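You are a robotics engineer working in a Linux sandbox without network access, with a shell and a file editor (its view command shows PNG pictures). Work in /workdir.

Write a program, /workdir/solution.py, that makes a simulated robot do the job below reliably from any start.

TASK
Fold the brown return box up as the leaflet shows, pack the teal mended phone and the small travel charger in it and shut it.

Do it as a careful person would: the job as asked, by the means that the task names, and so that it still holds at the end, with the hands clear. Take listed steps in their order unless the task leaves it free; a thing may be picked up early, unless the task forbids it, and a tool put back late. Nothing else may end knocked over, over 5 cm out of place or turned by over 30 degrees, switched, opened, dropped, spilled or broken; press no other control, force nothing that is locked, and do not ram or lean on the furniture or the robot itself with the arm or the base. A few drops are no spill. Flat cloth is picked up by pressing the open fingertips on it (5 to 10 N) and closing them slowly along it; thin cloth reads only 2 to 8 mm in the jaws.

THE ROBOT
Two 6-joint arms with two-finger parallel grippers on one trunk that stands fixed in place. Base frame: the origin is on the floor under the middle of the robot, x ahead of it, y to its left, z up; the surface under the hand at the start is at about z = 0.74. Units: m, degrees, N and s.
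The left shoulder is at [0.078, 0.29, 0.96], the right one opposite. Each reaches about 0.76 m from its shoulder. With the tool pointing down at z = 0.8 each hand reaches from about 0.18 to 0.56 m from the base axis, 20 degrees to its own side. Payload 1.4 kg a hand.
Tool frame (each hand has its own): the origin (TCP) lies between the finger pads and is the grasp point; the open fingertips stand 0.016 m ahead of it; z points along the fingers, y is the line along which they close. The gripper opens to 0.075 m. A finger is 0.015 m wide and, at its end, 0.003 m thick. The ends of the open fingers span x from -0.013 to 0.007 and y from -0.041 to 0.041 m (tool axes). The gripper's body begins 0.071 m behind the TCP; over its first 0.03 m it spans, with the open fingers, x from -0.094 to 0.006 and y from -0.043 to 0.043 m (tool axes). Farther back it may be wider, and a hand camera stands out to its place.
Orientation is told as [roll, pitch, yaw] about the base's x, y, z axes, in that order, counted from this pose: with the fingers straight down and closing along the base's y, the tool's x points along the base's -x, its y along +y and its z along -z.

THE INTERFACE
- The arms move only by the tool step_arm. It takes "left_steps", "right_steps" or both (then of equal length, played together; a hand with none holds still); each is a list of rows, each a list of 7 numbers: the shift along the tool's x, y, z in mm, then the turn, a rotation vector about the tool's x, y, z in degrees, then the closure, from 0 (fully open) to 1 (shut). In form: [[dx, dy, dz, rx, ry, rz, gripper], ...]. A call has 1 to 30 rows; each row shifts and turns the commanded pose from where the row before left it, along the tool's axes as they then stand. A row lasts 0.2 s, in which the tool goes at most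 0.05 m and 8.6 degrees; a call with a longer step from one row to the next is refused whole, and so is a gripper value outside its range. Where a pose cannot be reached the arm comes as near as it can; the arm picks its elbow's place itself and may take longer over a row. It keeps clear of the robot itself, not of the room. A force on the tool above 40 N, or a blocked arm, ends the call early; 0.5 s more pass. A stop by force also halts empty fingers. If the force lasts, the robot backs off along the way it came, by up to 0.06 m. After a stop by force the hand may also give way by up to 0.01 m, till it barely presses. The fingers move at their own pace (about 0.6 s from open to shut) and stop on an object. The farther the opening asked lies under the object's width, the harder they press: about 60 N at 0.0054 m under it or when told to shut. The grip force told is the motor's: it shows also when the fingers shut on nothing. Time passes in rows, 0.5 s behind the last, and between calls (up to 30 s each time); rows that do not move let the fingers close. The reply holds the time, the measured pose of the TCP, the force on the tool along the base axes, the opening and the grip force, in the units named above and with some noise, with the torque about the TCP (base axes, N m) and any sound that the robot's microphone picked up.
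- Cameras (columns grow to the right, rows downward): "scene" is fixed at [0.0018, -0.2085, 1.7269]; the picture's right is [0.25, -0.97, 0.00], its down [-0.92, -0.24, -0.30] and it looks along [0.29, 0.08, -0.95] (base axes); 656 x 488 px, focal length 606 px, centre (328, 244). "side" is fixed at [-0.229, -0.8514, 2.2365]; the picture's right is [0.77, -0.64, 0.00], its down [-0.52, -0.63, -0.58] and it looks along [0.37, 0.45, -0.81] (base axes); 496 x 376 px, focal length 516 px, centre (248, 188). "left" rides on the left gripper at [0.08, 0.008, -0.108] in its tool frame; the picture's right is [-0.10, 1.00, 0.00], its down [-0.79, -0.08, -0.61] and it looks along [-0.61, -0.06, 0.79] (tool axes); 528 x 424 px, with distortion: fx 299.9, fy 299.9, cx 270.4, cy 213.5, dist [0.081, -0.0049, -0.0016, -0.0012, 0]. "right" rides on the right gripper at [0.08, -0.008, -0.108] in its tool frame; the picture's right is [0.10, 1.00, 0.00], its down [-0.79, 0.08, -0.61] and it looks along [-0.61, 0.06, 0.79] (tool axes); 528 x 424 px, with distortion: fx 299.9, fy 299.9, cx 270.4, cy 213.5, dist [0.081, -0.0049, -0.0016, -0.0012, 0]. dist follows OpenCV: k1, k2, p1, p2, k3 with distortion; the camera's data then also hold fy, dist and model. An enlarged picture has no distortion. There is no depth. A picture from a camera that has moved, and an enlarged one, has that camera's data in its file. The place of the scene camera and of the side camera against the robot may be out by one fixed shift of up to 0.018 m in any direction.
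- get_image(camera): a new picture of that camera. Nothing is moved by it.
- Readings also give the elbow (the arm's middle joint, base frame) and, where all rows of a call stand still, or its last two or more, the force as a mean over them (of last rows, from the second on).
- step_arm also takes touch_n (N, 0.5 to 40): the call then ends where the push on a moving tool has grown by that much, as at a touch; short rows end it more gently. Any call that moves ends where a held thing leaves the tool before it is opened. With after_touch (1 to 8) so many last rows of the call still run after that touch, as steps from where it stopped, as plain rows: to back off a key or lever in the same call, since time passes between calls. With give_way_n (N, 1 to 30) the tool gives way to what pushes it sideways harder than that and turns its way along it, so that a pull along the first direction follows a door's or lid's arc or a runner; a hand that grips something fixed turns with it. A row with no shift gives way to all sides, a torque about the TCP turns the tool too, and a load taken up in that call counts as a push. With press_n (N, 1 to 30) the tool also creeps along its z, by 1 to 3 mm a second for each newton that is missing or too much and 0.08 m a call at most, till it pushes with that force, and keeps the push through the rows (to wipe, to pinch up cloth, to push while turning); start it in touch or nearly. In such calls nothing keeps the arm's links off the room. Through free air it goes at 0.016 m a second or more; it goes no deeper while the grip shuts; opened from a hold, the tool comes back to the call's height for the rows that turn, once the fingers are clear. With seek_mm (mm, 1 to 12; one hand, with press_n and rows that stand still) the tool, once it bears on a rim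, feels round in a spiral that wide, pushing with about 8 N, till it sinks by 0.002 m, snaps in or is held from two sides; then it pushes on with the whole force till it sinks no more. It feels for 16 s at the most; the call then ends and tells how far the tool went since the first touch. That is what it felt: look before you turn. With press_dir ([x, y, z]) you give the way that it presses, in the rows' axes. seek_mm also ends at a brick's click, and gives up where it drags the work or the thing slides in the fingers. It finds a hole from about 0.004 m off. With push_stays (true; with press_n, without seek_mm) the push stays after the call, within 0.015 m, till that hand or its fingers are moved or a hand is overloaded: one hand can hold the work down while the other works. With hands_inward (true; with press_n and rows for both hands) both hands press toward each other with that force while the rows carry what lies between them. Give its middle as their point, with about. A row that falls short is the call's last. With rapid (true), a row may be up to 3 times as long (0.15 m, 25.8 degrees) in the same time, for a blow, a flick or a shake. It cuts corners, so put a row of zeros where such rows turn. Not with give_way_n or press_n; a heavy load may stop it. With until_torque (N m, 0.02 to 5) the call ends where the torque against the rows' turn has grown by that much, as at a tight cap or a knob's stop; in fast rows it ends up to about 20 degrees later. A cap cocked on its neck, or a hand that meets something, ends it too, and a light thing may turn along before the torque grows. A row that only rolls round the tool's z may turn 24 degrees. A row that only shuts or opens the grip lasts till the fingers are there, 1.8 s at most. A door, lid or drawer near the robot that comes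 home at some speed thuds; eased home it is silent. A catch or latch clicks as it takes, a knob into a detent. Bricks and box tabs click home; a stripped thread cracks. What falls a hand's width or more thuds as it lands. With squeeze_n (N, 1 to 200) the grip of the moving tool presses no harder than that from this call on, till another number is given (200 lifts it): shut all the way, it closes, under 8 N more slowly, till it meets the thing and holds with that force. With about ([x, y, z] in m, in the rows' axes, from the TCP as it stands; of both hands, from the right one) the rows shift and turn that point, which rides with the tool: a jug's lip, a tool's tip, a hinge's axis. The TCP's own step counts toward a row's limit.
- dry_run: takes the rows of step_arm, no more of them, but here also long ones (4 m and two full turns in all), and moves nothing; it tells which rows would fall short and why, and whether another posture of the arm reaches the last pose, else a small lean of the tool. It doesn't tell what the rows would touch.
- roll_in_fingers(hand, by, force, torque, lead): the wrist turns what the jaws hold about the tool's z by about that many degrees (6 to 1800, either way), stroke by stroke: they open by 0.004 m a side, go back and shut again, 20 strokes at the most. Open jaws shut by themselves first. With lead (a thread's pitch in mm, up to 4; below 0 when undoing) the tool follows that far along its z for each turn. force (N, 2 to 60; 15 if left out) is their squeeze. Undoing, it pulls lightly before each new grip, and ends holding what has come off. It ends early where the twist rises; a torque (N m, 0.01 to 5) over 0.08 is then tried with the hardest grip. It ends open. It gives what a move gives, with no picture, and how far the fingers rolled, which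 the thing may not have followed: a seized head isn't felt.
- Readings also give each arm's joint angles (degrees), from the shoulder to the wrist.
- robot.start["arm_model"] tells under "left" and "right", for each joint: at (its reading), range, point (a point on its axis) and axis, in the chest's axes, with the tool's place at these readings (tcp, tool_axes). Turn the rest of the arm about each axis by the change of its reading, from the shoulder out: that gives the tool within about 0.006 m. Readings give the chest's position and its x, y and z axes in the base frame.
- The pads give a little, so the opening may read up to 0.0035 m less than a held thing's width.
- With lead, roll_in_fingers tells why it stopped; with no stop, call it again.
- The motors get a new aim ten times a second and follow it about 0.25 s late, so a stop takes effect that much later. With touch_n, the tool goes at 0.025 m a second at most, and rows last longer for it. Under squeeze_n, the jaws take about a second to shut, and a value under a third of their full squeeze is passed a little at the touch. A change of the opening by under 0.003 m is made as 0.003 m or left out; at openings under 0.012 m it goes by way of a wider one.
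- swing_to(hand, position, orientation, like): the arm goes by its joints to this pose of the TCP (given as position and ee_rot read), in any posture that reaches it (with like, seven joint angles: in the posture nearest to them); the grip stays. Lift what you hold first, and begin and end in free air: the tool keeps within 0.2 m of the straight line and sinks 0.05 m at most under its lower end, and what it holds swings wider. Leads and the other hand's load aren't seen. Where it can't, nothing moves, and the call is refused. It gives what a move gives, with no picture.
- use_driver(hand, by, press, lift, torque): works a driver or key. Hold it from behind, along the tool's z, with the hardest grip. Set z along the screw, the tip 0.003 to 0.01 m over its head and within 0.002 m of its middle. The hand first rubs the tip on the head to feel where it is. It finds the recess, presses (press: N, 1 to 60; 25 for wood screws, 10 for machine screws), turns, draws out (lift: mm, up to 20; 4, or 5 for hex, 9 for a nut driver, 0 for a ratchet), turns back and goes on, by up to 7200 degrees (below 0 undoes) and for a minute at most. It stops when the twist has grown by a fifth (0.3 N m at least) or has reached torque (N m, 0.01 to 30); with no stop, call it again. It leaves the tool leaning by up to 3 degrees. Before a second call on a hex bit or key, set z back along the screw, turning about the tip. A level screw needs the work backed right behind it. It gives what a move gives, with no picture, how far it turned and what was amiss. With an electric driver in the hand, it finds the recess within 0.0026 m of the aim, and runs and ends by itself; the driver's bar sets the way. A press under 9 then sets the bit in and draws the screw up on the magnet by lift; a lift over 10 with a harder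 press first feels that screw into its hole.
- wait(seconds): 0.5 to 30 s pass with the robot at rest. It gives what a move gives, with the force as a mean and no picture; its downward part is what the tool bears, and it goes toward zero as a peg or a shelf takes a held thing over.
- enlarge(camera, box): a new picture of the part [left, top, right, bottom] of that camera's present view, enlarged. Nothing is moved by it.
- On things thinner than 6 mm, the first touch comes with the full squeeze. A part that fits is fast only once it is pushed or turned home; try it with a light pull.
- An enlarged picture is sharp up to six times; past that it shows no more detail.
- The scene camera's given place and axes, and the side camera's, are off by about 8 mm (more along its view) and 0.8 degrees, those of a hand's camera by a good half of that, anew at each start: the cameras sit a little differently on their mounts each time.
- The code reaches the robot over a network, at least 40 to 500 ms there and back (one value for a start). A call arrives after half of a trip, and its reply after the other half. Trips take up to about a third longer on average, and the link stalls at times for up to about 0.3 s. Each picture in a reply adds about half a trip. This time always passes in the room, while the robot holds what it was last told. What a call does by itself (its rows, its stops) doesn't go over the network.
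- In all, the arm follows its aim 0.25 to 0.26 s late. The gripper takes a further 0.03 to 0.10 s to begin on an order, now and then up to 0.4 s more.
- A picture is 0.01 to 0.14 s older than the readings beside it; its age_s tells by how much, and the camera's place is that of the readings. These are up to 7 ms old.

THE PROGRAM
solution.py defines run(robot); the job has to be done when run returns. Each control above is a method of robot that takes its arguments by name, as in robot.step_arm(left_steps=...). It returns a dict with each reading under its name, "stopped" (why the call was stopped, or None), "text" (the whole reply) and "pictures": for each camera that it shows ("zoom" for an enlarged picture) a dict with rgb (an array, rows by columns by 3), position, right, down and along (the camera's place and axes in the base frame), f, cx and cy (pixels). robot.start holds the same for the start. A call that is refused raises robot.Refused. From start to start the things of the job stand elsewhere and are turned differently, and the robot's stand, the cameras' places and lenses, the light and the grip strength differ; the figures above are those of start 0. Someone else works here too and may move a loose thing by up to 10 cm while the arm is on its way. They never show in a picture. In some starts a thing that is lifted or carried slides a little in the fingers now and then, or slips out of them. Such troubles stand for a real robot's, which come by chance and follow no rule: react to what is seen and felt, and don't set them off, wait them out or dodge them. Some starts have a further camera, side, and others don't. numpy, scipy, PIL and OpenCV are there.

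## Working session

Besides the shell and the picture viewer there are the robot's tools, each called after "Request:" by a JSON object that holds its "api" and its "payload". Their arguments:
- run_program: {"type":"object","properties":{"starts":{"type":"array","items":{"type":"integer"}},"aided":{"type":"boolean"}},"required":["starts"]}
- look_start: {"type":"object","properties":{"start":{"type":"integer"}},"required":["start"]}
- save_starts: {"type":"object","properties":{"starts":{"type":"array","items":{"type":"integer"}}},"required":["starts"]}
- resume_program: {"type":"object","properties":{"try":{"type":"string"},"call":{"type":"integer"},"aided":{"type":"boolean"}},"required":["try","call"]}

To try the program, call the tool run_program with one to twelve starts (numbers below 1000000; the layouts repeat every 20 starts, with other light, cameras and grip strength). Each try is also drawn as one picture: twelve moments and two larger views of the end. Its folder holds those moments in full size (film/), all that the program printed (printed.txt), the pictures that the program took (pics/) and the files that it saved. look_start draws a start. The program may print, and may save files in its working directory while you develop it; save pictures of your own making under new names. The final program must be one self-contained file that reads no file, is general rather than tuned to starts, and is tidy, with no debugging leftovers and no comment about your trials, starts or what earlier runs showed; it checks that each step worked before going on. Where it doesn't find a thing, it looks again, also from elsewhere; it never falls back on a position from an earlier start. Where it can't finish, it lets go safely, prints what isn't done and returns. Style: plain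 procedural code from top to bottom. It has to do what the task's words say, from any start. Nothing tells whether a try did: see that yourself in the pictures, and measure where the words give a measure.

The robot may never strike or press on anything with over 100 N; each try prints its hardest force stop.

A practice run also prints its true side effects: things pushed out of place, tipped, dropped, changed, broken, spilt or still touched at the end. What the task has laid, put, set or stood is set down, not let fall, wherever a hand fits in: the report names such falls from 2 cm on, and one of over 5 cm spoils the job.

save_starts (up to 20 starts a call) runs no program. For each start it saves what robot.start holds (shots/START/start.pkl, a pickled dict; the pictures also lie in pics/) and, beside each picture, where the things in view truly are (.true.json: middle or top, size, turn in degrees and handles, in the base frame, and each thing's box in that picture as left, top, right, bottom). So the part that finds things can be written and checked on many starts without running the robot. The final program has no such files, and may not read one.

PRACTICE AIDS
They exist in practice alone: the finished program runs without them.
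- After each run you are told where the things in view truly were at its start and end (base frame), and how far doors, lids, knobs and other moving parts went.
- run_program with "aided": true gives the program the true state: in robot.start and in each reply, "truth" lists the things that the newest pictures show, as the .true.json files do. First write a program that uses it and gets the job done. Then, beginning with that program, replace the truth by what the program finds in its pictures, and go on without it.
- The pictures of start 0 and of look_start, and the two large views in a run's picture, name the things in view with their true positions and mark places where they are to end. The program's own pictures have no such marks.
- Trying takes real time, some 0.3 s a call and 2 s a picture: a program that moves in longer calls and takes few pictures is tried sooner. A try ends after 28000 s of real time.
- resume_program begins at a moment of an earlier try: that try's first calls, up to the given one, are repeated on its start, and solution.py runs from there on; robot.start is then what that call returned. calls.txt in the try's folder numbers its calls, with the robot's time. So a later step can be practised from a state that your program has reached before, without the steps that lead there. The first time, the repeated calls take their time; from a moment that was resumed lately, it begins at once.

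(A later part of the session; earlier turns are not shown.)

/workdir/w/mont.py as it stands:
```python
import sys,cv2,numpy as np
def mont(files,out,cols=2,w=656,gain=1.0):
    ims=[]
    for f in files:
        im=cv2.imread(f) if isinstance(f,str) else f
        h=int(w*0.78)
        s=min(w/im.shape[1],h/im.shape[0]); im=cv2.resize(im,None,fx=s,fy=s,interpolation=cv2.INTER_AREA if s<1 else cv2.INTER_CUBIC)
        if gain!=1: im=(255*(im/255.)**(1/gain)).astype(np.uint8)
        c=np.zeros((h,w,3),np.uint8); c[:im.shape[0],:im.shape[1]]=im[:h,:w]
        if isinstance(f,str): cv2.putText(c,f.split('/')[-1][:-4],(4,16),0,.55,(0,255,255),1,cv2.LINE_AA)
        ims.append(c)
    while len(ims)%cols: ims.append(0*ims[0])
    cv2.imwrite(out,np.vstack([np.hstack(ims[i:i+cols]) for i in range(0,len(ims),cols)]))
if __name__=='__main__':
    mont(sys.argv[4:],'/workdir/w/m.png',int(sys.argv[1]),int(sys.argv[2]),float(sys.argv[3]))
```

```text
truly, at the start (base frame, m): brown return box middle [0.405, 0.143, 0.747], turned -92.0 degrees; teal mended phone middle [0.484, -0.181, 0.754], turned -107.0 degrees; brown return box inside top [0.407, 0.143, 0.749], turned -92.0 degrees; small travel charger middle [0.29, -0.237, 0.757], turned 96.0 degrees; brown return box wall top middle [0.301, 0.147, 0.747], turned to 0.0 degrees (shut 90.0, open 0.0); brown return box front wall middle [0.324, 0.146, 0.747], turned to -0.0 degrees (shut 90.0, open 0.0); brown return box inner wall middle [0.278, 0.148, 0.747], turned to 0.0 degrees (shut 90.0, open 0.0); brown return box right front ear middle [0.318, 0.046, 0.747], turned to -0.0 degrees (shut 90.0, open 0.0); brown return box left front ear middle [0.327, 0.247, 0.747], turned to -0.0 degrees (shut 90.0, open 0.0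); brown return box right side middle [0.401, 0.042, 0.747], turned to 0.0 degrees (shut 90.0, open 0.0); brown return box left side middle [0.409, 0.244, 0.747], turned to -0.0 degrees (shut 90.0, open 0.0); brown return box back wall middle [0.486, 0.14, 0.747], turned to 0.0 degrees (shut 90.0, open 0.0); brown return box right back ear middle [0.481, 0.039, 0.747], turned to 0.0 degrees (shut 90.0, open 0.0); brown return box left back ear middle [0.489, 0.241, 0.747], turned to 0.0 degrees (shut 90.0, open 0.0); brown return box lid middle [0.562, 0.137, 0.747], turned to 0.0 degrees (shut 90.0, open 0.0); brown return box right lid wing middle [0.561, 0.046, 0.747], turned to 0.0 degrees (shut 90.0, open 0.0)
truly, at the end (base frame, m): brown return box middle [0.344, 0.112, 0.747], turned -7.0 degrees; teal mended phone middle [0.349, 0.134, 0.757], turned 172.0 degrees; brown return box inside top [0.344, 0.113, 0.749], turned -7.0 degrees; small travel charger middle [0.349, 0.085, 0.76], turned -8.0 degrees; brown return box left back ear middle [0.293, 0.177, 0.767], turned to 89.6 degrees (shut 90.0, open 0.0); brown return box back wall middle [0.352, 0.174, 0.767], turned to 87.0 degrees (shut 90.0, open 0.0); brown return box left lid wing middle [0.269, 0.126, 0.77], turned to 91.8 degrees (shut 90.0, open 0.0); brown return box left side middle [0.263, 0.122, 0.767], turned to 89.7 degrees (shut 90.0, open 0.0); brown return box lid middle [0.345, 0.119, 0.784], turned to 95.1 degrees (shut 90.0, open 0.0)
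truly, parts that move: brown return box wall top turns from 90 (shut) to 0 (open) degrees: 0 at the start, -0.2 to 98 on the way, 80.1 at the end; brown return box front wall turns from 90 (shut) to 0 (open) degrees: -0 at the start, -1.3 to 91.7 on the way, 89.3 at the end; brown return box inner wall turns from 90 (shut) to 0 (open) degrees: 0 at the start, 0 to 109.2 on the way, 98.7 at the end; brown return box right front ear turns from 90 (shut) to 0 (open) degrees: -0 at the start, -2.3 to 151.1 on the way, 89.5 at the end; brown return box left front ear turns from 90 (shut) to 0 (open) degrees: -0 at the start, -1.2 to 151 on the way, 89.5 at the end; brown return box right side turns from 90 (shut) to 0 (open) degrees: 0 at the start, 0 to 135.6 on the way, 89.7 at the end; brown return box left side turns from 90 (shut) to 0 (open) degrees: -0 at the start, -1.4 to 134.5 on the way, 89.7 at the end; brown return box back wall turns from 90 (shut) to 0 (open) degrees: 0 at the start, -1.5 to 90.9 on the way, 87 at the end
cal [(7, 10), (7, 10)] edge 0.216 3 0.216
42 thebox 413,147,-92
87 firsts 416,153,-93 Rside 71
f 1.4 r 58 f 3.5 c -7 155 second 427,141,-91 Lside 76
178 thebox 389,145,3
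280 theear 390,148,3 LfrE 81 LbkE 92 RfrE 79 RbkE 93
f 2.5 f 2.5 >> 366 click, click p 3 381 frontw 393,154,3
402 thebox 352,40,3
446 backwa 348,37,3 bk 41
f 2.1 r 58 f 0.0 c 1 500 lid'sf 348,40,2 TIPPED flap 60
ROCK 509 lid'sf 348,39,2
532 thebox 486,90,90
f 4.2 [ the other arm] r 50 f 2.8 c 1 ROCK 609 leftwi 489,93,92 Lwing 91
f 4.2 r 58 f 0.7 c 2 ROCK 679 rightw 492,91,90 Rwing 92
702 thebox 353,108,-7
752 thepho 353,108,-7
794 thecha 353,108,-7
z 0 864 thelid 351,115,-7 bk 88 lid 92 flap 86
The box is folded, packed and shut.

start 1047: the program ran to its end; ended at 2336 s after 1604 calls; force stops 0; side effects: none; picture: runs/184_start1047/film.png
truly, at the start (base frame, m): brown return box middle [0.507, 0.18, 0.747], turned 7.0 degrees; teal mended phone middle [0.541, -0.162, 0.754], turned 64.0 degrees; brown return box inside top [0.507, 0.182, 0.749], turned 7.0 degrees; small travel charger middle [0.411, -0.083, 0.757], turned 56.0 degrees; brown return box left lid wing middle [0.397, 0.327, 0.747], turned to 0.0 degrees (shut 90.0, open 0.0); brown return box lid flap middle [0.479, 0.407, 0.747], turned to -0.0 degrees (shut 90.0, open 0.0); brown return box left back ear middle [0.397, 0.247, 0.747], turned to 0.0 degrees (shut 90.0, open 0.0); brown return box lid middle [0.488, 0.336, 0.747], turned to -0.0 degrees (shut 90.0, open 0.0); brown return box back wall middle [0.497, 0.261, 0.747], turned to 0.0 degrees (shut 90.0, open 0.0); brown return box right lid wing middle [0.578, 0.35, 0.747], turned to 0.0 degrees (shut 90.0, open 0.0); brown return box left side middle [0.407, 0.167, 0.747], turned to -0.0 degrees (shut 90.0, open 0.0)
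truly, at the end (base frame, m): brown return box middle [0.417, 0.108, 0.747], turned -6.0 degrees; teal mended phone middle [0.42, 0.14, 0.757], turned -5.0 degrees; brown return box inside top [0.417, 0.109, 0.749], turned -6.0 degrees; small travel charger middle [0.425, 0.095, 0.76], turned -4.0 degrees; brown return box left lid wing middle [0.35, 0.202, 0.838], turned to 91.9 degrees (shut 90.0, open 0.0); brown return box lid flap middle [0.427, 0.206, 0.891], turned to 87.5 degrees (shut 90.0, open 0.0); brown return box lid middle [0.427, 0.207, 0.832], turned to 26.6 degrees (shut 90.0, open 0.0); brown return box left back ear middle [0.364, 0.171, 0.767], turned to 91.6 degrees (shut 90.0, open 0.0); brown return box back wall middle [0.425, 0.182, 0.762], turned to 49.6 degrees (shut 90.0, open 0.0); brown return box left side middle [0.336, 0.116, 0.767], turned to 88.8 degrees (shut 90.0, open 0.0); brown return box right lid wing middle [0.505, 0.186, 0.838], turned to 79.4 degrees (shut 90.0, open 0.0)
truly, parts that move: brown return box left lid wing turns from 90 (shut) to 0 (open) degrees: 0 at the start, 0 to 171.3 on the way, 91.9 at the end; brown return box lid flap turns from 90 (shut) to 0 (open) degrees: -0 at the start, -0.4 to 152.9 on the way, 87.5 at the end; brown return box left back ear turns from 90 (shut) to 0 (open) degrees: 0 at the start, -1.7 to 167.7 on the way, 91.6 at the end; brown return box lid turns from 90 (shut) to 0 (open) degrees: -0 at the start, -0.6 to 50.2 on the way, 26.6 at the end; brown return box back wall turns from 90 (shut) to 0 (open) degrees: 0 at the start, -0.5 to 90.9 on the way, 49.6 at the end; brown return box right lid wing turns from 90 (shut) to 0 (open) degrees: 0 at the start, 0 to 164.3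 on the way, 79.4 at the end; brown return box left side turns from 90 (shut) to 0 (open) degrees: -0 at the start, -0 to 135.2 on the way, 88.8 at the end; brown return box left front ear turns from 90 (shut) to 0 (open) degrees: -0 at the start, -1.7 to 153.8 on the way, 89.5 at the end
4,92,-1
484 backwa 424,90,-1 bk 43
STOP press_on:343/crease_fl row 23 (right hand): the arm was blocked (hand on something
STOP press_on:345/crease_fl row 8 (right hand): the arm was blocked (hand on something 
Could not fold the lid's flap this time: stopped in row 8 (right hand): the arm was blocked (hand on something outside); the commanded pose is now the measured one
517 lid'sf 422,91,-1 TIPPED
ROCK 526 lid'sf 422,90,-1
f 5.6 r 58 f 0.7 c 2 ROCK 594 lid'sf 422,94,-2 flap 52
619 thebox 554,141,90
f 4.9 r 42 ROCK Could not fold the left wing this time: a crease does not yield
708 leftwi 559,147,93 Lwing 67
r 42 f 9.1 c 0 ROCK 768 leftwi 559,147,93
r 42 f 5.6 c 0 ROCK 825 leftwi 560,147,93
r 42 f 4.9 c 1 ROCK 882 leftwi 560,147,94 Lwing 93
f 6.3 r 58 f 2.1 c 1 ROCK 956 rightw 563,144,91 Rwing 86
980 thebox 428,108,-6
1028 thepho 428,108,-6
1076 thecha 428,107,-6
z 23 STOP track:358/lead_lid row 3 (left hand): the held thing left the tool; the comman
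z 22 STOP track:358/lead_lid row 1 (left hand): the held thing left the tool; the comman
z 26 Could not shut the lid this time: the flap does not go in
1174 thelid 419,81,-7 bk 54 lid 18 flap 86
1191 thebox 428,106,-7
z 23 z 21 STOP track:358/lead_lid row 3 (left hand): the held thing left the tool; the comman
z 20 Could not shut the lid this time: the flap does not go in
1288 thelid 426,101,-6
z 23 STOP track:358/lead_lid row 3 (left hand): the held thing left the tool; the comman
z 20 STOP track:358/lead_lid row 3 (left hand): the held thing left the tool; the comman
z 21 Could not shut the lid this time: the flap does not go in
1385 thelid 425,94,-5
z 22 STOP track:358/lead_lid row 3 (left hand): the held thing left the tool; the comman
STOP track:358/lead_lid row 1 (left hand): the held thing left the tool; the comman
z 21 STOP track:358/lead_lid row 3 (left hand): the held thing left the tool; the comman
z 26 Could not shut the lid this time: the flap does not go in
1484 thelid 418,64,-4 lid 11
1504 thebox 429,111,-6
z 21 STOP track:358/lead_lid row 3 (left hand): the held thing left the tool; the comman
STOP track:358/lead_lid row 3 (left hand): the held thing left the tool; the comman
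z 20 STOP track:358/lead_lid row 3 (left hand): the held thing left the tool; the comman
STOP track:358/lead_lid row 3 (left hand): the held thing left the tool; the comman
z 22 Could not shut the lid this time: the flap does not go in
1604 thelid 429,104,-6 lid 27
Stopped: could not shut the lid. Not done: shut the lid.

start 1048: the program ran to its end; ended at 1491 s after 965 calls; force stops 0; side effects: none; picture: runs/184_start1048/film.png
truly, at the start (base frame, m): brown return box middle [0.536, 0.14, 0.747], turned 144.0 degrees; teal mended phone middle [0.603, -0.223, 0.754], turned 87.0 degrees; brown return box inside top [0.535, 0.139, 0.749], turned 144.0 degrees; small travel charger middle [0.392, -0.221, 0.757], turned -114.0 degrees; brown return box lid flap middle [0.401, -0.045, 0.747], turned to 0.0 degrees (shut 90.0, open 0.0); brown return box right front ear middle [0.502, 0.266, 0.747], turned to -0.0 degrees (shut 90.0, open 0.0); brown return box lid middle [0.443, 0.013, 0.747], turned to -0.0 degrees (shut 90.0, open 0.0); brown return box right lid wing middle [0.368, 0.064, 0.747], turned to 0.0 degrees (shut 90.0, open 0.0); brown return box right side middle [0.454, 0.2, 0.747], turned to 0.0 degrees (shut 90.0, open 0.0); brown return box left lid wing middle [0.516, -0.043, 0.747], turned to 0.0 degrees (shut 90.0, open 0.0); brown return box right back ear middle [0.407, 0.134, 0.747], turned to 0.0 degrees (shut 90.0, open 0.0); black work board middle [0.592, -0.123, 0.743], turned -89.0 degrees; brown return box back wall middle [0.488, 0.074, 0.747], turned to -0.0 degrees (shut 90.0, open 0.0); brown return box left back ear middle [0.57, 0.016, 0.747], turned to 0.0 degrees (shut 90.0, open 0.0); brown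 return box wall top middle [0.597, 0.224, 0.747], turned to -0.0 degrees (shut 90.0, open 0.0); brown return box front wall middle [0.583, 0.206, 0.747], turned to -0.0 degrees (shut 90.0, open 0.0)
truly, at the end (base frame, m): brown return box middle [0.373, 0.122, 0.747], turned -7.0 degrees; teal mended phone middle [0.377, 0.145, 0.757], turned -6.0 degrees; brown return box inside top [0.373, 0.123, 0.749], turned -7.0 degrees; small travel charger middle [0.362, 0.096, 0.76], turned 176.0 degrees; brown return box left back ear middle [0.321, 0.187, 0.767], turned to 89.3 degrees (shut 90.0, open 0.0); brown return box back wall middle [0.38, 0.184, 0.767], turned to 86.9 degrees (shut 90.0, open 0.0); brown return box left lid wing middle [0.298, 0.136, 0.77], turned to 92.1 degrees (shut 90.0, open 0.0); brown return box left side middle [0.292, 0.131, 0.767], turned to 89.7 degrees (shut 90.0, open 0.0); brown return box lid middle [0.374, 0.129, 0.784], turned to 95.1 degrees (shut 90.0, open 0.0); brown return box right back ear middle [0.439, 0.173, 0.767], turned to 89.6 degrees (shut 90.0, open 0.0)
truly, parts that move: brown return box lid flap turns from 90 (shut) to 0 (open) degrees: 0 at the start, -1.1 to 115.1 on the way, 84.3 at the end; brown return box right front ear turns from 90 (shut) to 0 (open) degrees: -0 at the start, -6 to 149.9 on the way, 89.5 at the end; brown return box lid turns from 90 (shut) to 0 (open) degrees: -0 at the start, -1.1 to 95.1 on the way, 95.1 at the end; brown return box right lid wing turns from 90 (shut) to 0 (open) degrees: 0 at the start, 0 to 164.9 on the way, 88.8 at the end; brown return box right side turns from 90 (shut) to 0 (open) degrees: 0 at the start, -2.3 to 137.2 on the way, 89.7 at the end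; brown return box left lid wing turns from 90 (shut) to 0 (open) degrees: 0 at the start, 0 to 172 on the way, 92.1 at the end; brown return box right back ear turns from 90 (shut) to 0 (open) degrees: 0 at the start, -5.9 to 168 on the way, 89.6 at the end; brown return box back wall turns from 90 (shut) to 0 (open) degrees: -0 at the start, -1.3 to 90.9 on the way, 86.9 at the end
cal [(7, 6), (7, 8)] edge 0.214 1 0.327
42 thebox 537,138,144
60 board' 429,137,92
106 firsts 431,143,94 Lside 73
f 2.1 r 58 f 4.9 c -3 173 second 435,138,91 Rside 80
195 thebox 381,143,3
304 theear 381,147,3 LfrE 80 LbkE 92 RfrE 81 RbkE 91
f 3.9 f 3.9 >> 389 click, click p 3 404 frontw 381,156,3
426 thebox 373,41,1
471 backwa 370,36,2 bk 42
f 4.2 r 58 f 1.4 c 1 528 lid'sf 370,39,1 TIPPED flap 63
ROCK 537 lid'sf 370,38,1
560 thebox 521,86,90
f 5.6 [ the other arm] r 50 f 3.5 c 0 ROCK 632 leftwi 525,91,93 Lwing 94
f 5.6 r 58 f 1.4 c 0 ROCK 705 rightw 529,88,90 Rwing 88
729 thebox 377,108,-6
809 thepho 377,108,-6
STOP pack:2202/pack_next row 4 (right hand): the held thing left the tool; the comma
Could not pack the charger this time: stopped in row 4 (right hand): the held thing left the tool; the commanded pose is now the measured one
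850 thecha 377,109,-6
896 thecha 377,108,-6
z -2 965 thelid 374,120,-7 bk 86 lid 92 flap 86
The box is folded, packed and shut.

start 1049: the program ran to its end; ended at 1241 s after 894 calls; force stops 0; side effects: none; picture: runs/184_start1049/film.png
truly, at the start (base frame, m): brown return box middle [0.395, 0.147, 0.747], turned -123.0 degrees; teal mended phone middle [0.455, -0.27, 0.754], turned 83.0 degrees; brown return box inside top [0.397, 0.146, 0.749], turned -123.0 degrees; small travel charger middle [0.359, -0.23, 0.757], turned 32.0 degrees; brown return box front wall middle [0.327, 0.192, 0.747], turned to -0.0 degrees (shut 90.0, open 0.0); brown return box wall top middle [0.308, 0.205, 0.747], turned to 0.0 degrees (shut 90.0, open 0.0); brown return box inner wall middle [0.289, 0.217, 0.747], turned to 0.0 degrees (shut 90.0, open 0.0); brown return box right front ear middle [0.271, 0.108, 0.747], turned to -0.0 degrees (shut 90.0, open 0.0); brown return box right side middle [0.339, 0.063, 0.747], turned to 0.0 degrees (shut 90.0, open 0.0); brown return box left front ear middle [0.382, 0.277, 0.747], turned to -0.0 degrees (shut 90.0, open 0.0); brown return box left side middle [0.451, 0.232, 0.747], turned to -0.0 degrees (shut 90.0, open 0.0); brown return box back wall middle [0.463, 0.103, 0.747], turned to -0.0 degrees (shut 90.0, open 0.0); brown return box right back ear middle [0.407, 0.019, 0.747], turned to 0.0 degrees (shut 90.0, open 0.0); brown return box left back ear middle [0.518, 0.187, 0.747], turned to 0.0 degrees (shut 90.0, open 0.0); brown return box lid middle [0.526, 0.061, 0.747], turned to -0.0 degrees (shut 90.0, open 0.0); brown return box right lid wing middle [0.478, -0.017, 0.747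], turned to 0.0 degrees (shut 90.0, open 0.0)
truly, at the end (base frame, m): brown return box middle [0.334, 0.12, 0.747], turned -9.0 degrees; teal mended phone middle [0.338, 0.142, 0.757], turned 171.0 degrees; brown return box inside top [0.335, 0.122, 0.749], turned -9.0 degrees; small travel charger middle [0.339, 0.094, 0.76], turned -8.0 degrees; brown return box left back ear middle [0.284, 0.187, 0.767], turned to 90.0 degrees (shut 90.0, open 0.0); brown return box back wall middle [0.344, 0.182, 0.767], turned to 87.0 degrees (shut 90.0, open 0.0); brown return box left lid wing middle [0.259, 0.137, 0.77], turned to 91.1 degrees (shut 90.0, open 0.0); brown return box left side middle [0.254, 0.132, 0.767], turned to 89.7 degrees (shut 90.0, open 0.0); brown return box lid middle [0.335, 0.127, 0.784], turned to 95.1 degrees (shut 90.0, open 0.0); brown return box right back ear middle [0.402, 0.169, 0.767], turned to 89.7 degrees (shut 90.0, open 0.0); brown return box left front ear middle [0.269, 0.071, 0.767], turned to 89.5 degrees (shut 90.0, open 0.0); brown return box right lid wing middle [0.41, 0.114, 0.77], turned to 94.0 degrees (shut 90.0, open 0.0)
truly, parts that move: brown return box front wall turns from 90 (shut) to 0 (open) degrees: -0 at the start, -1 to 91.7 on the way, 89.3 at the end; brown return box wall top turns from 90 (shut) to 0 (open) degrees: 0 at the start, -0.2 to 97.5 on the way, 79.4 at the end; brown return box inner wall turns from 90 (shut) to 0 (open) degrees: 0 at the start, 0 to 109.1 on the way, 99.4 at the end; brown return box right front ear turns from 90 (shut) to 0 (open) degrees: -0 at the start, -3.1 to 151.1 on the way, 89.5 at the end; brown return box right side turns from 90 (shut) to 0 (open) degrees: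 0 at the start, 0 to 136.1 on the way, 89.7 at the end; brown return box left front ear turns from 90 (shut) to 0 (open) degrees: -0 at the start, -6.9 to 148.8 on the way, 89.5 at the end; brown return box left side turns from 90 (shut) to 0 (open) degrees: -0 at the start, -0.5 to 137.7 on the way, 89.7 at the end; brown return box back wall turns from 90 (shut) to 0 (open) degrees: -0 at the start, -1.5 to 90.9 on the way, 87 at the end
cal [(7, 8), (7, 6)] edge 0.196 0 0.252
42 thebox 405,150,-123
60 board' 386,131,-90
106 firsts 388,135,-91 Rside 68
f 2.1 r 58 f 6.3 c -1 175 second 396,133,-89 Lside 81
200 thebox 388,123,-4
310 theear 388,126,-4 LfrE 79 LbkE 95 RfrE 80 RbkE 92
f 3.9 f 3.9 STOP ease_off:373/fold_inne row 1 (right hand): the held thing left the tool; the comma
>> 392 click, click p 4 407 frontw 387,136,-3
428 thebox 345,23,0
472 backwa 341,18,1 bk 40
f 4.2 r 58 f 2.1 c 1 532 lid'sf 342,20,1 TIPPED flap 64
ROCK 541 lid'sf 342,19,1
564 thebox 476,64,90
f 2.8 [ the other arm] r 50 f 2.8 c 0 ROCK 630 leftwi 480,69,92 Lwing 90
f 3.5 r 58 f 4.2 c 0 ROCK 707 rightw 483,65,90 Rwing 96
731 thebox 348,111,-7
776 thepho 348,111,-7
824 thecha 348,112,-7
z 0 894 thelid 343,123,-8 bk 89 lid 92 flap 86
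The box is folded, packed and shut.
```

```bash
cd /workdir; head -30 runs/184_start1047/printed.txt; grep -H "^cal" runs/*_start{7,27,47,67,87,1027,1047}/printed.txt 2>/dev/null | tail -20; grep -n "def find_board" -A48 src/b_see.py src/e_cal.py | cut -d- -f3- | head -90; grep -n "def station" -A16 src/f_fold.py
```

```text
cal [(7, 6), (7, 6)] edge 0.312 -1 0.384
42 thebox 520,177,7
64 board' 488,244,92
111 firsts 488,249,93 Lside 73
f 1.4 r 58 f 4.9 c -1 180 second m94/100 489,244,90 Rside 76
200 thebox 425,174,1
315 theear 428,177,1 LfrE 86 LbkE 90 RfrE 84 RbkE 92
f 3.9 f 3.9 >> 405 click, click p 4 420 frontw 425,183,1
440 thebox 424,92,-1
484 backwa 424,90,-1 bk 43
STOP press_on:343/crease_fl row 23 (right hand): the arm was blocked (hand on something
STOP press_on:345/crease_fl row 8 (right hand): the arm was blocked (hand on something 
Could not fold the lid's flap this time: stopped in row 8 (right hand): the arm was blocked (hand on something outside); the commanded pose is now the measured one
517 lid'sf 422,91,-1 TIPPED
ROCK 526 lid'sf 422,90,-1
f 5.6 r 58 f 0.7 c 2 ROCK 594 lid'sf 422,94,-2 flap 52
619 thebox 554,141,90
f 4.9 r 42 ROCK Could not fold the left wing this time: a crease does not yield
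708 leftwi 559,147,93 Lwing 67
r 42 f 9.1 c 0 ROCK 768 leftwi 559,147,93
r 42 f 5.6 c 0 ROCK 825 leftwi 560,147,93
r 42 f 4.9 c 1 ROCK 882 leftwi 560,147,94 Lwing 93
f 6.3 r 58 f 2.1 c 1 ROCK 956 rightw 563,144,91 Rwing 86
980 thebox 428,108,-6
1028 thepho 428,108,-6
1076 thecha 428,107,-6
z 23 STOP track:358/lead_lid row 3 (left hand): the held thing left the tool; the comman
z 22 STOP track:358/lead_lid row 1 (left hand): the held thing left the tool; the comman
z 26 Could not shut the lid this time: the flap does not go in
1174 thelid 419,81,-7 bk 54 lid 18 flap 86
runs/141_start27/printed.txt:cal 0.74 2.9 [(7, 2), (7, 2)] edge 0.136 1 0.372
runs/151_start27/printed.txt:cal 0.77 3.2 [(7, 2), (7, 2)] edge 0.311 -1 0.384
runs/154_start27/printed.txt:cal 0.81 3.3 [(7, 2), (7, 2)] edge 0.311 -1 0.384
runs/158_start27/printed.txt:cal 0.75 3.0 [(7, 2), (7, 1)] edge 0.311 -1 0.384
runs/160_start27/printed.txt:cal 0.74 3.5 [(7, 2), (7, 3)] edge 0.311 -1 0.384
runs/161_start27/printed.txt:cal 0.77 3.1 [(7, 6), (7, 4)] edge 0.311 -1 0.384
runs/162_start27/printed.txt:cal 0.7 2.9 [(7, 4), (7, 4)] edge 0.311 -1 0.384
runs/164_start47/printed.txt:cal 0.78 2.5 [(7, 6), (7, 8)] edge 0.31 -1 0.388
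runs/165_start47/printed.txt:cal 0.87 3.4 [(7, 4), (7, 6)] edge 0.31 -1 0.388
runs/172_start67/printed.txt:cal [(7, 6), (7, 10)] edge 0.311 -1 0.387
runs/184_start1047/printed.txt:cal [(7, 6), (7, 6)] edge 0.312 -1 0.384
src/b_see.py:267:def find_board(picture):
    """A frame on the board's left edge at about x = 0.4, whose y points off the board, and the x at which the board begins.
    A near edge that the robot hides is too near to matter."""
    image = np.log(cv2.GaussianBlur(picture["rgb"].astype(np.float32).sum(2), (0, 0), 0.7) + 10)
    blank = np.zeros(image.shape, np.uint8)
    cv2.fillPoly(blank, [np.int32(project(picture, carry(S["box"], np.c_[OUTLINE, 0 * OUTLINE[:, 0]])))], 1)
    image[picture["hidden"] | (cv2.dilate(blank, np.ones((11, 11), np.uint8)) > 0)] = np.nan
    image -= np.nanpercentile(from_above(picture, image, np.arange(0.38, 0.52, 0.004), np.arange(-0.25, 0.12, 0.004), BOARD_Z), 35)
    slopes, first = np.arange(-0.16, 0.16, 0.004), -0.15
    start = frame(p=(0.4, 0, BOARD_Z))
    near = find_edge(picture, image, start @ frame(rz(90 * DEG)), np.arange(-0.33, 0.15, 0.004), np.arange(-0.08, 0.26, 0.001), slopes, 14)
    if near is not None:
        start = start @ frame(rz(yaw_of(near) - 90 * DEG))
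        slopes, first = np.arange(-2, 3) * 0.004, (inv(start) @ near)[0, 3]
    edge = find_edge(picture, image, start, np.arange(first, first + 0.55, 0.004), np.arange(0.07, 0.46, 0.001), slopes, 3)
    if edge is None:
        return None, None
    return edge @ frame(p=(0.4 - edge[0, 3], 0, 0)), edge[0, 3] + first


def find_apexes(picture):
    """The corners of the two open fingertips, where they show against something bright."""
    image = cv2.GaussianBlur(picture["rgb"][..., 0].astype(np.float32), (0, 0), 0.7)
    found = []
    for s in (-1, 1):
        T = inv(S[picture["hand"]]["mount"])
        guess = pixels(picture, carry(T, np.array([APEX * (1, s, 1), APEX * (1, s, 1) + (0, s * 0.0044, -0.024)])))
        x, y = guess[0].astype(int)
        patch = image[y - 50:y + 60, x - 45:x + 45]
        low, high = np.percentile(patch, [4, 60])
        dark = (patch < (low + high) / 2).astype(np.uint8)
        count, labels = cv2.connectedComponents(cv2.morphologyEx(dark, cv2.MORPH_OPEN, np.ones((4, 4), np.uint8)))
        finger = labels == np.bincount(labels[-1], minlength=count + 1)[1:].argmax() + 1
        rows, columns = np.nonzero(finger)
        if high < 2 * low or not len(rows) or not 10 < rows.min() < 90 or finger[rows.min() + 6].sum() > 22:
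            return None
        top = np.array([columns[rows <= rows.min() + 1].mean() + x - 45, rows.min() + y - 50.0])
        down = unit(guess[1] - guess[0])
        out = s * np.array([down[1], -down[0]])
        edge = top + np.arange(7, 26)[:, None] * down
        offset, fall = steepest_fall(-image, edge, np.tile(out, (len(edge), 1)), 6)
        slope, side = np.polyfit(np.arange(7, 26), offset, 1)
        end, fall_end = steepest_fall(-image, top + (side - np.arange(2, 4.1))[:, None] * out, np.tile(-down, (3, 1)), 4)
        if min(fall.min(), fall_end.min()) < 0.2 * (high - low) or abs(slope) > 0.15:
            return None
        found.append(top + side * out - end.mean() * down)
    return np.array(found)


100:def station(yaw, x, beyond, inside):
101-    """A pose of the box on the board: its turn, the x that suits the arms best, the least that its middle must lie
102-    beyond the board's near edge, and how far it lies inside the left edge."""
103-    return shifted(S["edge"] @ frame(rz(yaw * DEG), (max(x, S["near"] + beyond) - 0.4, -inside, 0)), UP * CARD / 2)
104-
105-
106-def tip_up(point, R):
107-    """Press what juts over the board's edge down to the table, so that the blank's other end rises."""
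108-    T = touching(R, point, -UP)
109-    come_to("left", shifted(T, UP * 0.005), 1.0)
110-    follow("left", [shifted(T, -UP * z) for z in (-0.002, 0, 0.002, 0.004, 0.006, 0.007)], downward((0, 0, 1, 2, 3, 4)), rest=2)
111-
112-
113-def under_side(name, R, floor):
114-    """The way on which shut fingertips come under a side's edge and down on the floor there (m from the board's top)."""
115-    steps = ((0.055, 0.004), (0.044, 0.001), (0.031, 0.001)) if floor else ((0.061, 0.004), (0.046, 0.0035), (0.031, 0.003))
116-    return [touching(R, carry(crease(name), (r, 0, floor + z - CARD / 2)), -UP) for r, z in steps + ((0.031, -0.001),)]
```

View /workdir/runs/184_start1047/film.png

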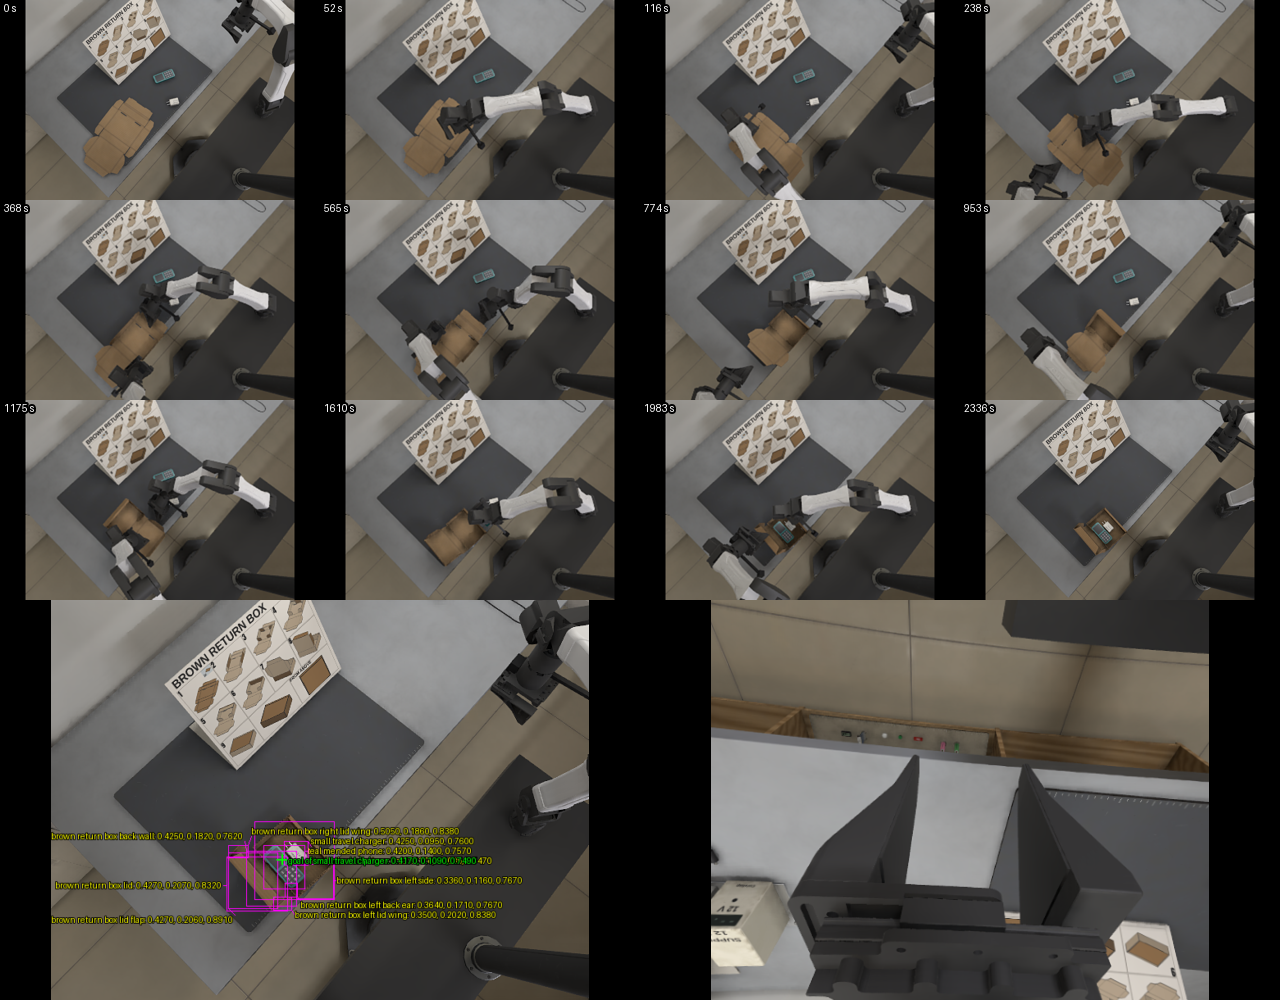

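```bash
cd /workdir/runs/184_start1047; ls; ls pics | grep png | awk -F_ '$1>=480' | sort -n | tr '\n' ' '; sed -n 1076,1180p calls.txt | cut -c1-200 | head -110
```

```text
calls.txt
ck.txt
ck_1028.pkl
ck_1076.pkl
ck_111.pkl
ck_1174.pkl
ck_1191.pkl
ck_1288.pkl
ck_1385.pkl
ck_1484.pkl
ck_1504.pkl
ck_1604.pkl
ck_180.pkl
ck_200.pkl
ck_315.pkl
ck_42.pkl
ck_420.pkl
ck_440.pkl
ck_484.pkl
ck_517.pkl
ck_526.pkl
ck_594.pkl
ck_619.pkl
ck_64.pkl
ck_708.pkl
ck_768.pkl
ck_825.pkl
ck_882.pkl
ck_956.pkl
ck_980.pkl
ck_cal.pkl
ck_squeezed.pkl
film
film.png
log.pkl
p_0042_0_thebox.pkl
p_0042_0_thebox.png
p_0064_0_board_sedge.pkl
p_0064_0_board_sedge.png
p_0111_0_firstside.pkl
p_0111_0_firstside.png
p_0180_0_secondside.pkl
p_0180_0_secondside.png
p_0200_0_thebox.pkl
p_0200_0_thebox.png
p_0315_0_theears.pkl
p_0315_0_theears.png
p_0420_0_frontwall.pkl
p_0420_0_frontwall.png
p_0440_0_thebox.pkl
p_0440_0_thebox.png
p_0484_0_backwall.pkl
p_0484_0_backwall.png
p_0517_0_lid_sflap.pkl
p_0517_0_lid_sflap.png
p_0526_0_lid_sflap.pkl
p_0526_0_lid_sflap.png
p_0594_0_lid_sflap.pkl
p_0594_0_lid_sflap.png
p_0619_0_thebox.pkl
p_0619_0_thebox.png
p_0708_0_leftwing.pkl
p_0708_0_leftwing.png
p_0768_0_leftwing.pkl
p_0768_0_leftwing.png
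p_0825_0_leftwing.pkl
p_0825_0_leftwing.png
p_0882_0_leftwing.pkl
p_0882_0_leftwing.png
p_0956_0_rightwing.pkl
p_0956_0_rightwing.png
p_0980_0_thebox.pkl
p_0980_0_thebox.png
p_1001_taking.pkl
p_1001_taking.png
p_1003_taken.pkl
p_1003_taken.png
p_1028_0_thephone.pkl
p_1028_0_thephone.png
p_1039_charger.pkl
p_1039_charger.png
p_1044_charger.pkl
p_1044_charger.png
p_1049_taking.pkl
p_1049_taking.png
p_1051_taken.pkl
p_1051_taken.png
p_1076_0_thecharger.pkl
p_1076_0_thecharger.png
p_1092_tr.pkl
p_1092_tr.png
p_1094_tr.pkl
p_1094_tr.png
p_1096_tr.pkl
p_1096_tr.png
p_1098_tr.pkl
p_1098_tr.png
p_1100_tr.pkl
p_1100_tr.png
p_1102_tr.pkl
p_1102_tr.png
p_1109_tr.pkl
p_1109_tr.png
p_1111_tr.pkl
p_1111_tr.png
p_1113_tr.pkl
p_1113_tr.png
p_1115_tr.pkl
p_1115_tr.png
p_1117_tr.pkl
p_1117_tr.png
p_1119_tr.pkl
p_1119_tr.png
p_1121_tr.pkl
p_1121_tr.png
p_1123_tr.pkl
p_1123_tr.png
p_1125_tr.pkl
p_1125_tr.png
p_1127_tr.pkl
p_1127_tr.png
p_1129_tr.pkl
p_1129_tr.png
p_1131_tr.pkl
p_1131_tr.png
p_1133_tr.pkl
p_1133_tr.png
p_1135_tr.pkl
p_1135_tr.png
p_1138_tr.pkl
p_1138_tr.png
p_1140_tr.pkl
p_1140_tr.png
p_1142_tr.pkl
p_1142_tr.png
p_1144_tr.pkl
p_1144_tr.png
p_1146_tr.pkl
p_1146_tr.png
p_1148_tr.pkl
p_1148_tr.png
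p_1151_tr.pkl
p_1151_tr.png
p_1153_tr.pkl
p_1153_tr.png
p_1155_tr.pkl
p_1155_tr.png
p_1157_tr.pkl
p_1157_tr.png
p_1174_0_thelid.pkl
p_1174_0_thelid.png
p_1191_0_thebox.pkl
p_1191_0_thebox.png
p_1207_tr.pkl
p_1207_tr.png
p_1209_tr.pkl
p_1209_tr.png
p_1211_tr.pkl
p_1211_tr.png
p_1213_tr.pkl
p_1213_tr.png
p_1215_tr.pkl
p_1215_tr.png
p_1217_tr.pkl
p_1217_tr.png
p_1224_tr.pkl
p_1224_tr.png
p_1226_tr.pkl
p_1226_tr.png
p_1228_tr.pkl
p_1228_tr.png
p_1230_tr.pkl
p_1230_tr.png
p_1232_tr.pkl
p_1232_tr.png
p_1234_tr.pkl
p_1234_tr.png
p_1236_tr.pkl
p_1236_tr.png
p_1238_tr.pkl
p_1238_tr.png
p_1240_tr.pkl
p_1240_tr.png
p_1242_tr.pkl
p_1242_tr.png
p_1244_tr.pkl
p_1244_tr.png
p_1246_tr.pkl
p_1246_tr.png
p_1248_tr.pkl
p_1248_tr.png
p_1250_tr.pkl
p_1250_tr.png
p_1252_tr.pkl
p_1252_tr.png
p_1254_tr.pkl
p_1254_tr.png
p_1256_tr.pkl
p_1256_tr.png
p_1258_tr.pkl
p_1258_tr.png
p_1260_tr.pkl
p_1260_tr.png
p_1262_tr.pkl
p_1262_tr.png
p_1265_tr.pkl
p_1265_tr.png
p_1267_tr.pkl
p_1267_tr.png
p_1269_tr.pkl
p_1269_tr.png
p_1271_tr.pkl
p_1271_tr.png
p_1288_0_thelid.pkl
p_1288_0_thelid.png
p_1303_tr.pkl
p_1303_tr.png
p_1305_tr.pkl
p_1305_tr.png
p_1307_tr.pkl
p_1307_tr.png
p_1309_tr.pkl
p_1309_tr.png
p_1311_tr.pkl
p_1311_tr.png
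p_1313_tr.pkl
p_1313_tr.png
p_1320_tr.pkl
p_1320_tr.png
p_1322_tr.pkl
p_1322_tr.png
p_1324_tr.pkl
p_1324_tr.png
p_1326_tr.pkl
p_1326_tr.png
p_1328_tr.pkl
p_1328_tr.png
p_1330_tr.pkl
p_1330_tr.png
p_1332_tr.pkl
p_1332_tr.png
p_1334_tr.pkl
p_1334_tr.png
p_1336_tr.pkl
p_1336_tr.png
p_1338_tr.pkl
p_1338_tr.png
p_1340_tr.pkl
p_1340_tr.png
p_1342_tr.pkl
p_1342_tr.png
p_1344_tr.pkl
p_1344_tr.png
p_1346_tr.pkl
p_1346_tr.png
p_1349_tr.pkl
p_1349_tr.png
p_1351_tr.pkl
p_1351_tr.png
p_1353_tr.pkl
p_1353_tr.png
p_1355_tr.pkl
p_1355_tr.png
p_1357_tr.pkl
p_1357_tr.png
p_1359_tr.pkl
p_1359_tr.png
p_1362_tr.pkl
p_1362_tr.png
p_1364_tr.pkl
p_1364_tr.png
p_1366_tr.pkl
p_1366_tr.png
p_1368_tr.pkl
p_1368_tr.png
p_1385_0_thelid.pkl
p_1385_0_thelid.png
p_1401_tr.pkl
p_1401_tr.png
p_1403_tr.pkl
p_1403_tr.png
p_1405_tr.pkl
p_1405_tr.png
p_1407_tr.pkl
p_1407_tr.png
p_1409_tr.pkl
p_1409_tr.png
p_1411_tr.pkl
p_1411_tr.png
p_1418_tr.pkl
p_1418_tr.png
p_1420_tr.pkl
p_1420_tr.png
p_1422_tr.pkl
p_1422_tr.png
p_1424_tr.pkl
p_1424_tr.png
p_1426_tr.pkl
p_1426_tr.png
p_1428_tr.pkl
p_1428_tr.png
p_1430_tr.pkl
p_1430_tr.png
p_1432_tr.pkl
p_1432_tr.png
p_1434_tr.pkl
p_1434_tr.png
p_1436_tr.pkl
p_1436_tr.png
p_1438_tr.pkl
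p_1438_tr.png
p_1440_tr.pkl
p_1440_tr.png
p_1442_tr.pkl
p_1442_tr.png
p_1444_tr.pkl
p_1444_tr.png
p_1448_tr.pkl
p_1448_tr.png
p_1450_tr.pkl
p_1450_tr.png
p_1452_tr.pkl
p_1452_tr.png
p_1454_tr.pkl
p_1454_tr.png
p_1456_tr.pkl
p_1456_tr.png
p_1459_tr.pkl
p_1459_tr.png
p_1461_tr.pkl
p_1461_tr.png
p_1463_tr.pkl
p_1463_tr.png
p_1465_tr.pkl
p_1465_tr.png
p_1467_tr.pkl
p_1467_tr.png
p_1484_0_thelid.pkl
p_1484_0_thelid.png
p_1504_0_thebox.pkl
p_1504_0_thebox.png
p_1520_tr.pkl
p_1520_tr.png
p_1522_tr.pkl
p_1522_tr.png
p_1524_tr.pkl
p_1524_tr.png
p_1526_tr.pkl
p_1526_tr.png
p_1528_tr.pkl
p_1528_tr.png
p_1530_tr.pkl
p_1530_tr.png
p_1537_tr.pkl
p_1537_tr.png
p_1539_tr.pkl
p_1539_tr.png
p_1541_tr.pkl
p_1541_tr.png
p_1543_tr.pkl
p_1543_tr.png
p_1545_tr.pkl
p_1545_tr.png
p_1547_tr.pkl
p_1547_tr.png
p_1549_tr.pkl
p_1549_tr.png
p_1551_tr.pkl
p_1551_tr.png
p_1553_tr.pkl
p_1553_tr.png
p_1555_tr.pkl
p_1555_tr.png
p_1557_tr.pkl
p_1557_tr.png
p_1559_tr.pkl
p_1559_tr.png
p_1562_tr.pkl
p_1562_tr.png
p_1564_tr.pkl
p_1564_tr.png
p_1567_tr.pkl
p_1567_tr.png
p_1569_tr.pkl
p_1569_tr.png
p_1571_tr.pkl
p_1571_tr.png
p_1573_tr.pkl
p_1573_tr.png
p_1575_tr.pkl
p_1575_tr.png
p_1578_tr.pkl
p_1578_tr.png
p_1581_tr.pkl
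p_1581_tr.png
p_1583_tr.pkl
p_1583_tr.png
p_1585_tr.pkl
p_1585_tr.png
p_1587_tr.pkl
p_1587_tr.png
p_1604_0_thelid.pkl
p_1604_0_thelid.png
p_401_press_on.pkl
p_401_press_on.png
p_406_snag0.pkl
p_406_snag0.png
p_411_snag1.pkl
p_411_snag1.png
p_542_rocked.pkl
p_542_rocked.png
p_634_rocked.pkl
p_634_rocked.png
p_725_rocked.pkl
p_725_rocked.png
p_787_rocked.pkl
p_787_rocked.png
p_843_rocked.pkl
p_843_rocked.png
p_899_rocked.pkl
p_899_rocked.png
p_991_phone.pkl
p_991_phone.png
p_997_phone.pkl
p_997_phone.png
pics
printed.txt
solution.py
trace.txt
487_zoom.png 533_zoom.png 567_zoom.png 577_zoom.png 593_left.png 647_zoom.png 673_zoom.png 688_right.png 764_zoom.png 782_right.png 826_zoom.png 845_right.png 884_zoom.png 902_right.png 942_zoom.png 960_left.png 1018_zoom.png 1042_zoom.png 1043_zoom.png 1044_zoom.png 1045_zoom.png 1046_zoom.png 1053_right.png 1059_right.png 1063_right.png 1065_right.png 1085_zoom.png 1086_zoom.png 1087_zoom.png 1088_zoom.png 1089_zoom.png 1090_zoom.png 1091_zoom.png 1092_zoom.png 1093_zoom.png 1094_zoom.png 1095_zoom.png 1102_right.png 1107_right.png 1112_right.png 1114_right.png 1133_zoom.png 1134_zoom.png 1135_zoom.png 1136_zoom.png 1137_zoom.png 1138_zoom.png 1140_zoom.png 1156_left.png 1158_left.png 1160_left.png 1162_left.png 1164_left.png 1166_left.png 1173_left.png 1175_left.png 1177_left.png 1179_left.png 1181_left.png 1183_left.png 1185_left.png 1187_left.png 1189_left.png 1191_left.png 1193_left.png 1195_left.png 1197_left.png 1199_left.png 1202_left.png 1204_left.png 1206_left.png 1208_left.png 1210_left.png 1212_left.png 1215_left.png 1217_left.png 1219_left.png 1222_left.png 1239_zoom.png 1256_zoom.png 1272_left.png 1274_left.png 1276_left.png 1278_left.png 1280_left.png 1282_left.png 1290_left.png 1292_left.png 1294_left.png 1296_left.png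 1298_left.png 1300_left.png 1302_left.png 1304_left.png 1306_left.png 1308_left.png 1310_left.png 1312_left.png 1314_left.png 1316_left.png 1318_left.png 1320_left.png 1322_left.png 1324_left.png 1326_left.png 1328_left.png 1331_left.png 1333_left.png 1335_left.png 1337_left.png 1354_zoom.png 1369_left.png 1371_left.png 1374_left.png 1376_left.png 1378_left.png 1380_left.png 1387_left.png 1389_left.png 1391_left.png 1393_left.png 1395_left.png 1397_left.png 1399_left.png 1401_left.png 1403_left.png 1405_left.png 1407_left.png 1409_left.png 1411_left.png 1413_left.png 1416_left.png 1418_left.png 1420_left.png 1422_left.png 1424_left.png 1426_left.png 1429_left.png 1431_left.png 1433_left.png 1435_left.png 1452_zoom.png 1469_left.png 1471_left.png 1473_left.png 1475_left.png 1477_left.png 1479_left.png 1486_left.png 1488_left.png 1490_left.png 1492_left.png 1494_left.png 1496_left.png 1498_left.png 1500_left.png 1502_left.png 1504_left.png 1506_left.png 1508_left.png 1510_left.png 1512_left.png 1516_left.png 1518_left.png 1520_left.png 1522_left.png 1524_left.png 1527_left.png 1529_left.png 1531_left.png 1533_left.png 1535_left.png 1552_zoom.png 1573_zoom.png 1589_left.png 1591_left.png 1593_left.png 1595_left.png 1597_left.png 1599_left.png 1606_left.png 1608_left.png 1610_left.png 1612_left.png 1614_left.png 1616_left.png 1618_left.png 1620_left.png 1622_left.png 1624_left.png 1626_left.png 1628_left.png 1631_left.png 1633_left.png 1636_left.png 1638_left.png 1640_left.png 1642_left.png 1644_left.png 1647_left.png 1650_left.png 1652_left.png 1654_left.png 1656_left.png 1674_zoom.png 1076 1695.5 s enlarge
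1077 1697.3 s dry_run
1078 1698.2 s step_arm
1079 1703.0 s step_arm
1080 1704.9 s step_arm
1081 1705.9 s step_arm
1082 1706.8 s step_arm
1083 1707.8 s step_arm
1084 1710.3 s step_arm
1085 1711.2 s step_arm
1086 1713.7 s step_arm
1087 1715.7 s step_arm
1088 1716.6 s step_arm
1089 1717.5 s step_arm
1090 1718.4 s step_arm
1091 1719.8 s step_arm
1092 1720.0 s get_image
1093 1721.4 s step_arm
1094 1721.6 s get_image
1095 1723.0 s step_arm
1096 1723.4 s get_image
1097 1725.3 s step_arm
1098 1725.5 s get_image
1099 1727.1 s step_arm
1100 1727.3 s get_image
1101 1728.7 s step_arm
1102 1728.9 s get_image
1103 1730.2 s step_arm
1104 1731.8 s step_arm
1105 1733.5 s step_arm
1106 1738.2 s step_arm
1107 1739.1 s swing_to
1108 1740.5 s step_arm
1109 1740.7 s get_image
1110 1742.2 s step_arm
1111 1742.4 s get_image
1112 1743.8 s step_arm
1113 1744.0 s get_image
1114 1746.0 s step_arm
1115 1746.2 s get_image
1116 1747.6 s step_arm
1117 1747.8 s get_image
1118 1749.3 s step_arm
1119 1749.5 s get_image
1120 1751.2 s step_arm
1121 1751.4 s get_image
1122 1753.0 s step_arm
1123 1753.2 s get_image
1124 1755.1 s step_arm
1125 1755.3 s get_image
1126 1756.8 s step_arm
1127 1757.2 s get_image
1128 1758.6 s step_arm
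1129 1758.8 s get_image
1130 1760.2 s step_arm
1131 1760.5 s get_image
1132 1761.9 s step_arm
1133 1762.1 s get_image
1134 1763.5 s step_arm
1135 1763.8 s get_image
1136 1765.8 s step_arm
1137 1766.9 s step_arm
1138 1767.1 s get_image
1139 1768.5 s step_arm
1140 1768.7 s get_image
1141 1770.2 s step_arm
1142 1770.4 s get_image
1143 1771.9 s step_arm
1144 1772.1 s get_image
1145 1774.1 s step_arm
1146 1774.3 s get_image
1147 1775.8 s step_arm
1148 1776.0 s get_image
1149 1777.4 s step_arm
1150 1778.9 s step_arm
1151 1779.1 s get_image
1152 1780.5 s step_arm
1153 1780.8 s get_image
1154 1782.8 s step_arm
1155 1783.0 s get_image
1156 1785.0 s step_arm
1157 1785.2 s get_image
1158 1786.4 s step_arm
1159 1788.0 s step_arm
1160 1790.1 s step_arm
1161 1791.0 s step_arm
1162 1792.2 s step_arm
1163 1793.9 s step_arm
1164 1796.0 s step_arm
1165 1797.0 s step_arm
1166 1797.9 s step_arm
1167 1799.2 s step_arm
1168 1800.1 s swing_to
1169 1801.0 s swing_to
1170 1802.0 s step_arm
1171 1805.3 s step_arm
1172 1806.3 s swing_to
1173 1807.2 s swing_to
1174 1807.4 s enlarge
1175 1809.9 s dry_run
1176 1810.8 s step_arm
1177 1816.3 s step_arm
1178 1818.7 s step_arm
1179 1819.6 s step_arm
1180 1820.7 s step_arm
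```

```bash
cd /workdir; d=runs/184_start1047; python3 w/mont.py 4 400 0.7 $d/p_1076_0_thecharger.png $d/p_1102_tr.png $d/p_1113_tr.png $d/p_1119_tr.png $d/p_1123_tr.png $d/p_1127_tr.png $d/p_1131_tr.png $d/p_1135_tr.png $d/p_1148_tr.png $d/p_1174_0_thelid.png $d/p_1604_0_thelid.png $d/p_0956_0_rightwing.png; cp w/m.png w/m1.png; d=runs/184_start1046; ls $d | grep _tr.png | tr '\n' ' '; python3 w/mont.py 4 400 0.7 $(ls $d/p_*_tr.png | sed -n '6p;9p;12p;14p;16p;18p;20p;21p'); cp w/m.png w/m2.png
```

```text
p_810_tr.png p_812_tr.png p_814_tr.png p_816_tr.png p_818_tr.png p_820_tr.png p_827_tr.png p_829_tr.png p_831_tr.png p_833_tr.png p_835_tr.png p_837_tr.png p_839_tr.png p_841_tr.png p_843_tr.png p_845_tr.png p_847_tr.png p_849_tr.png p_851_tr.png p_853_tr.png p_855_tr.png p_857_tr.png 
```

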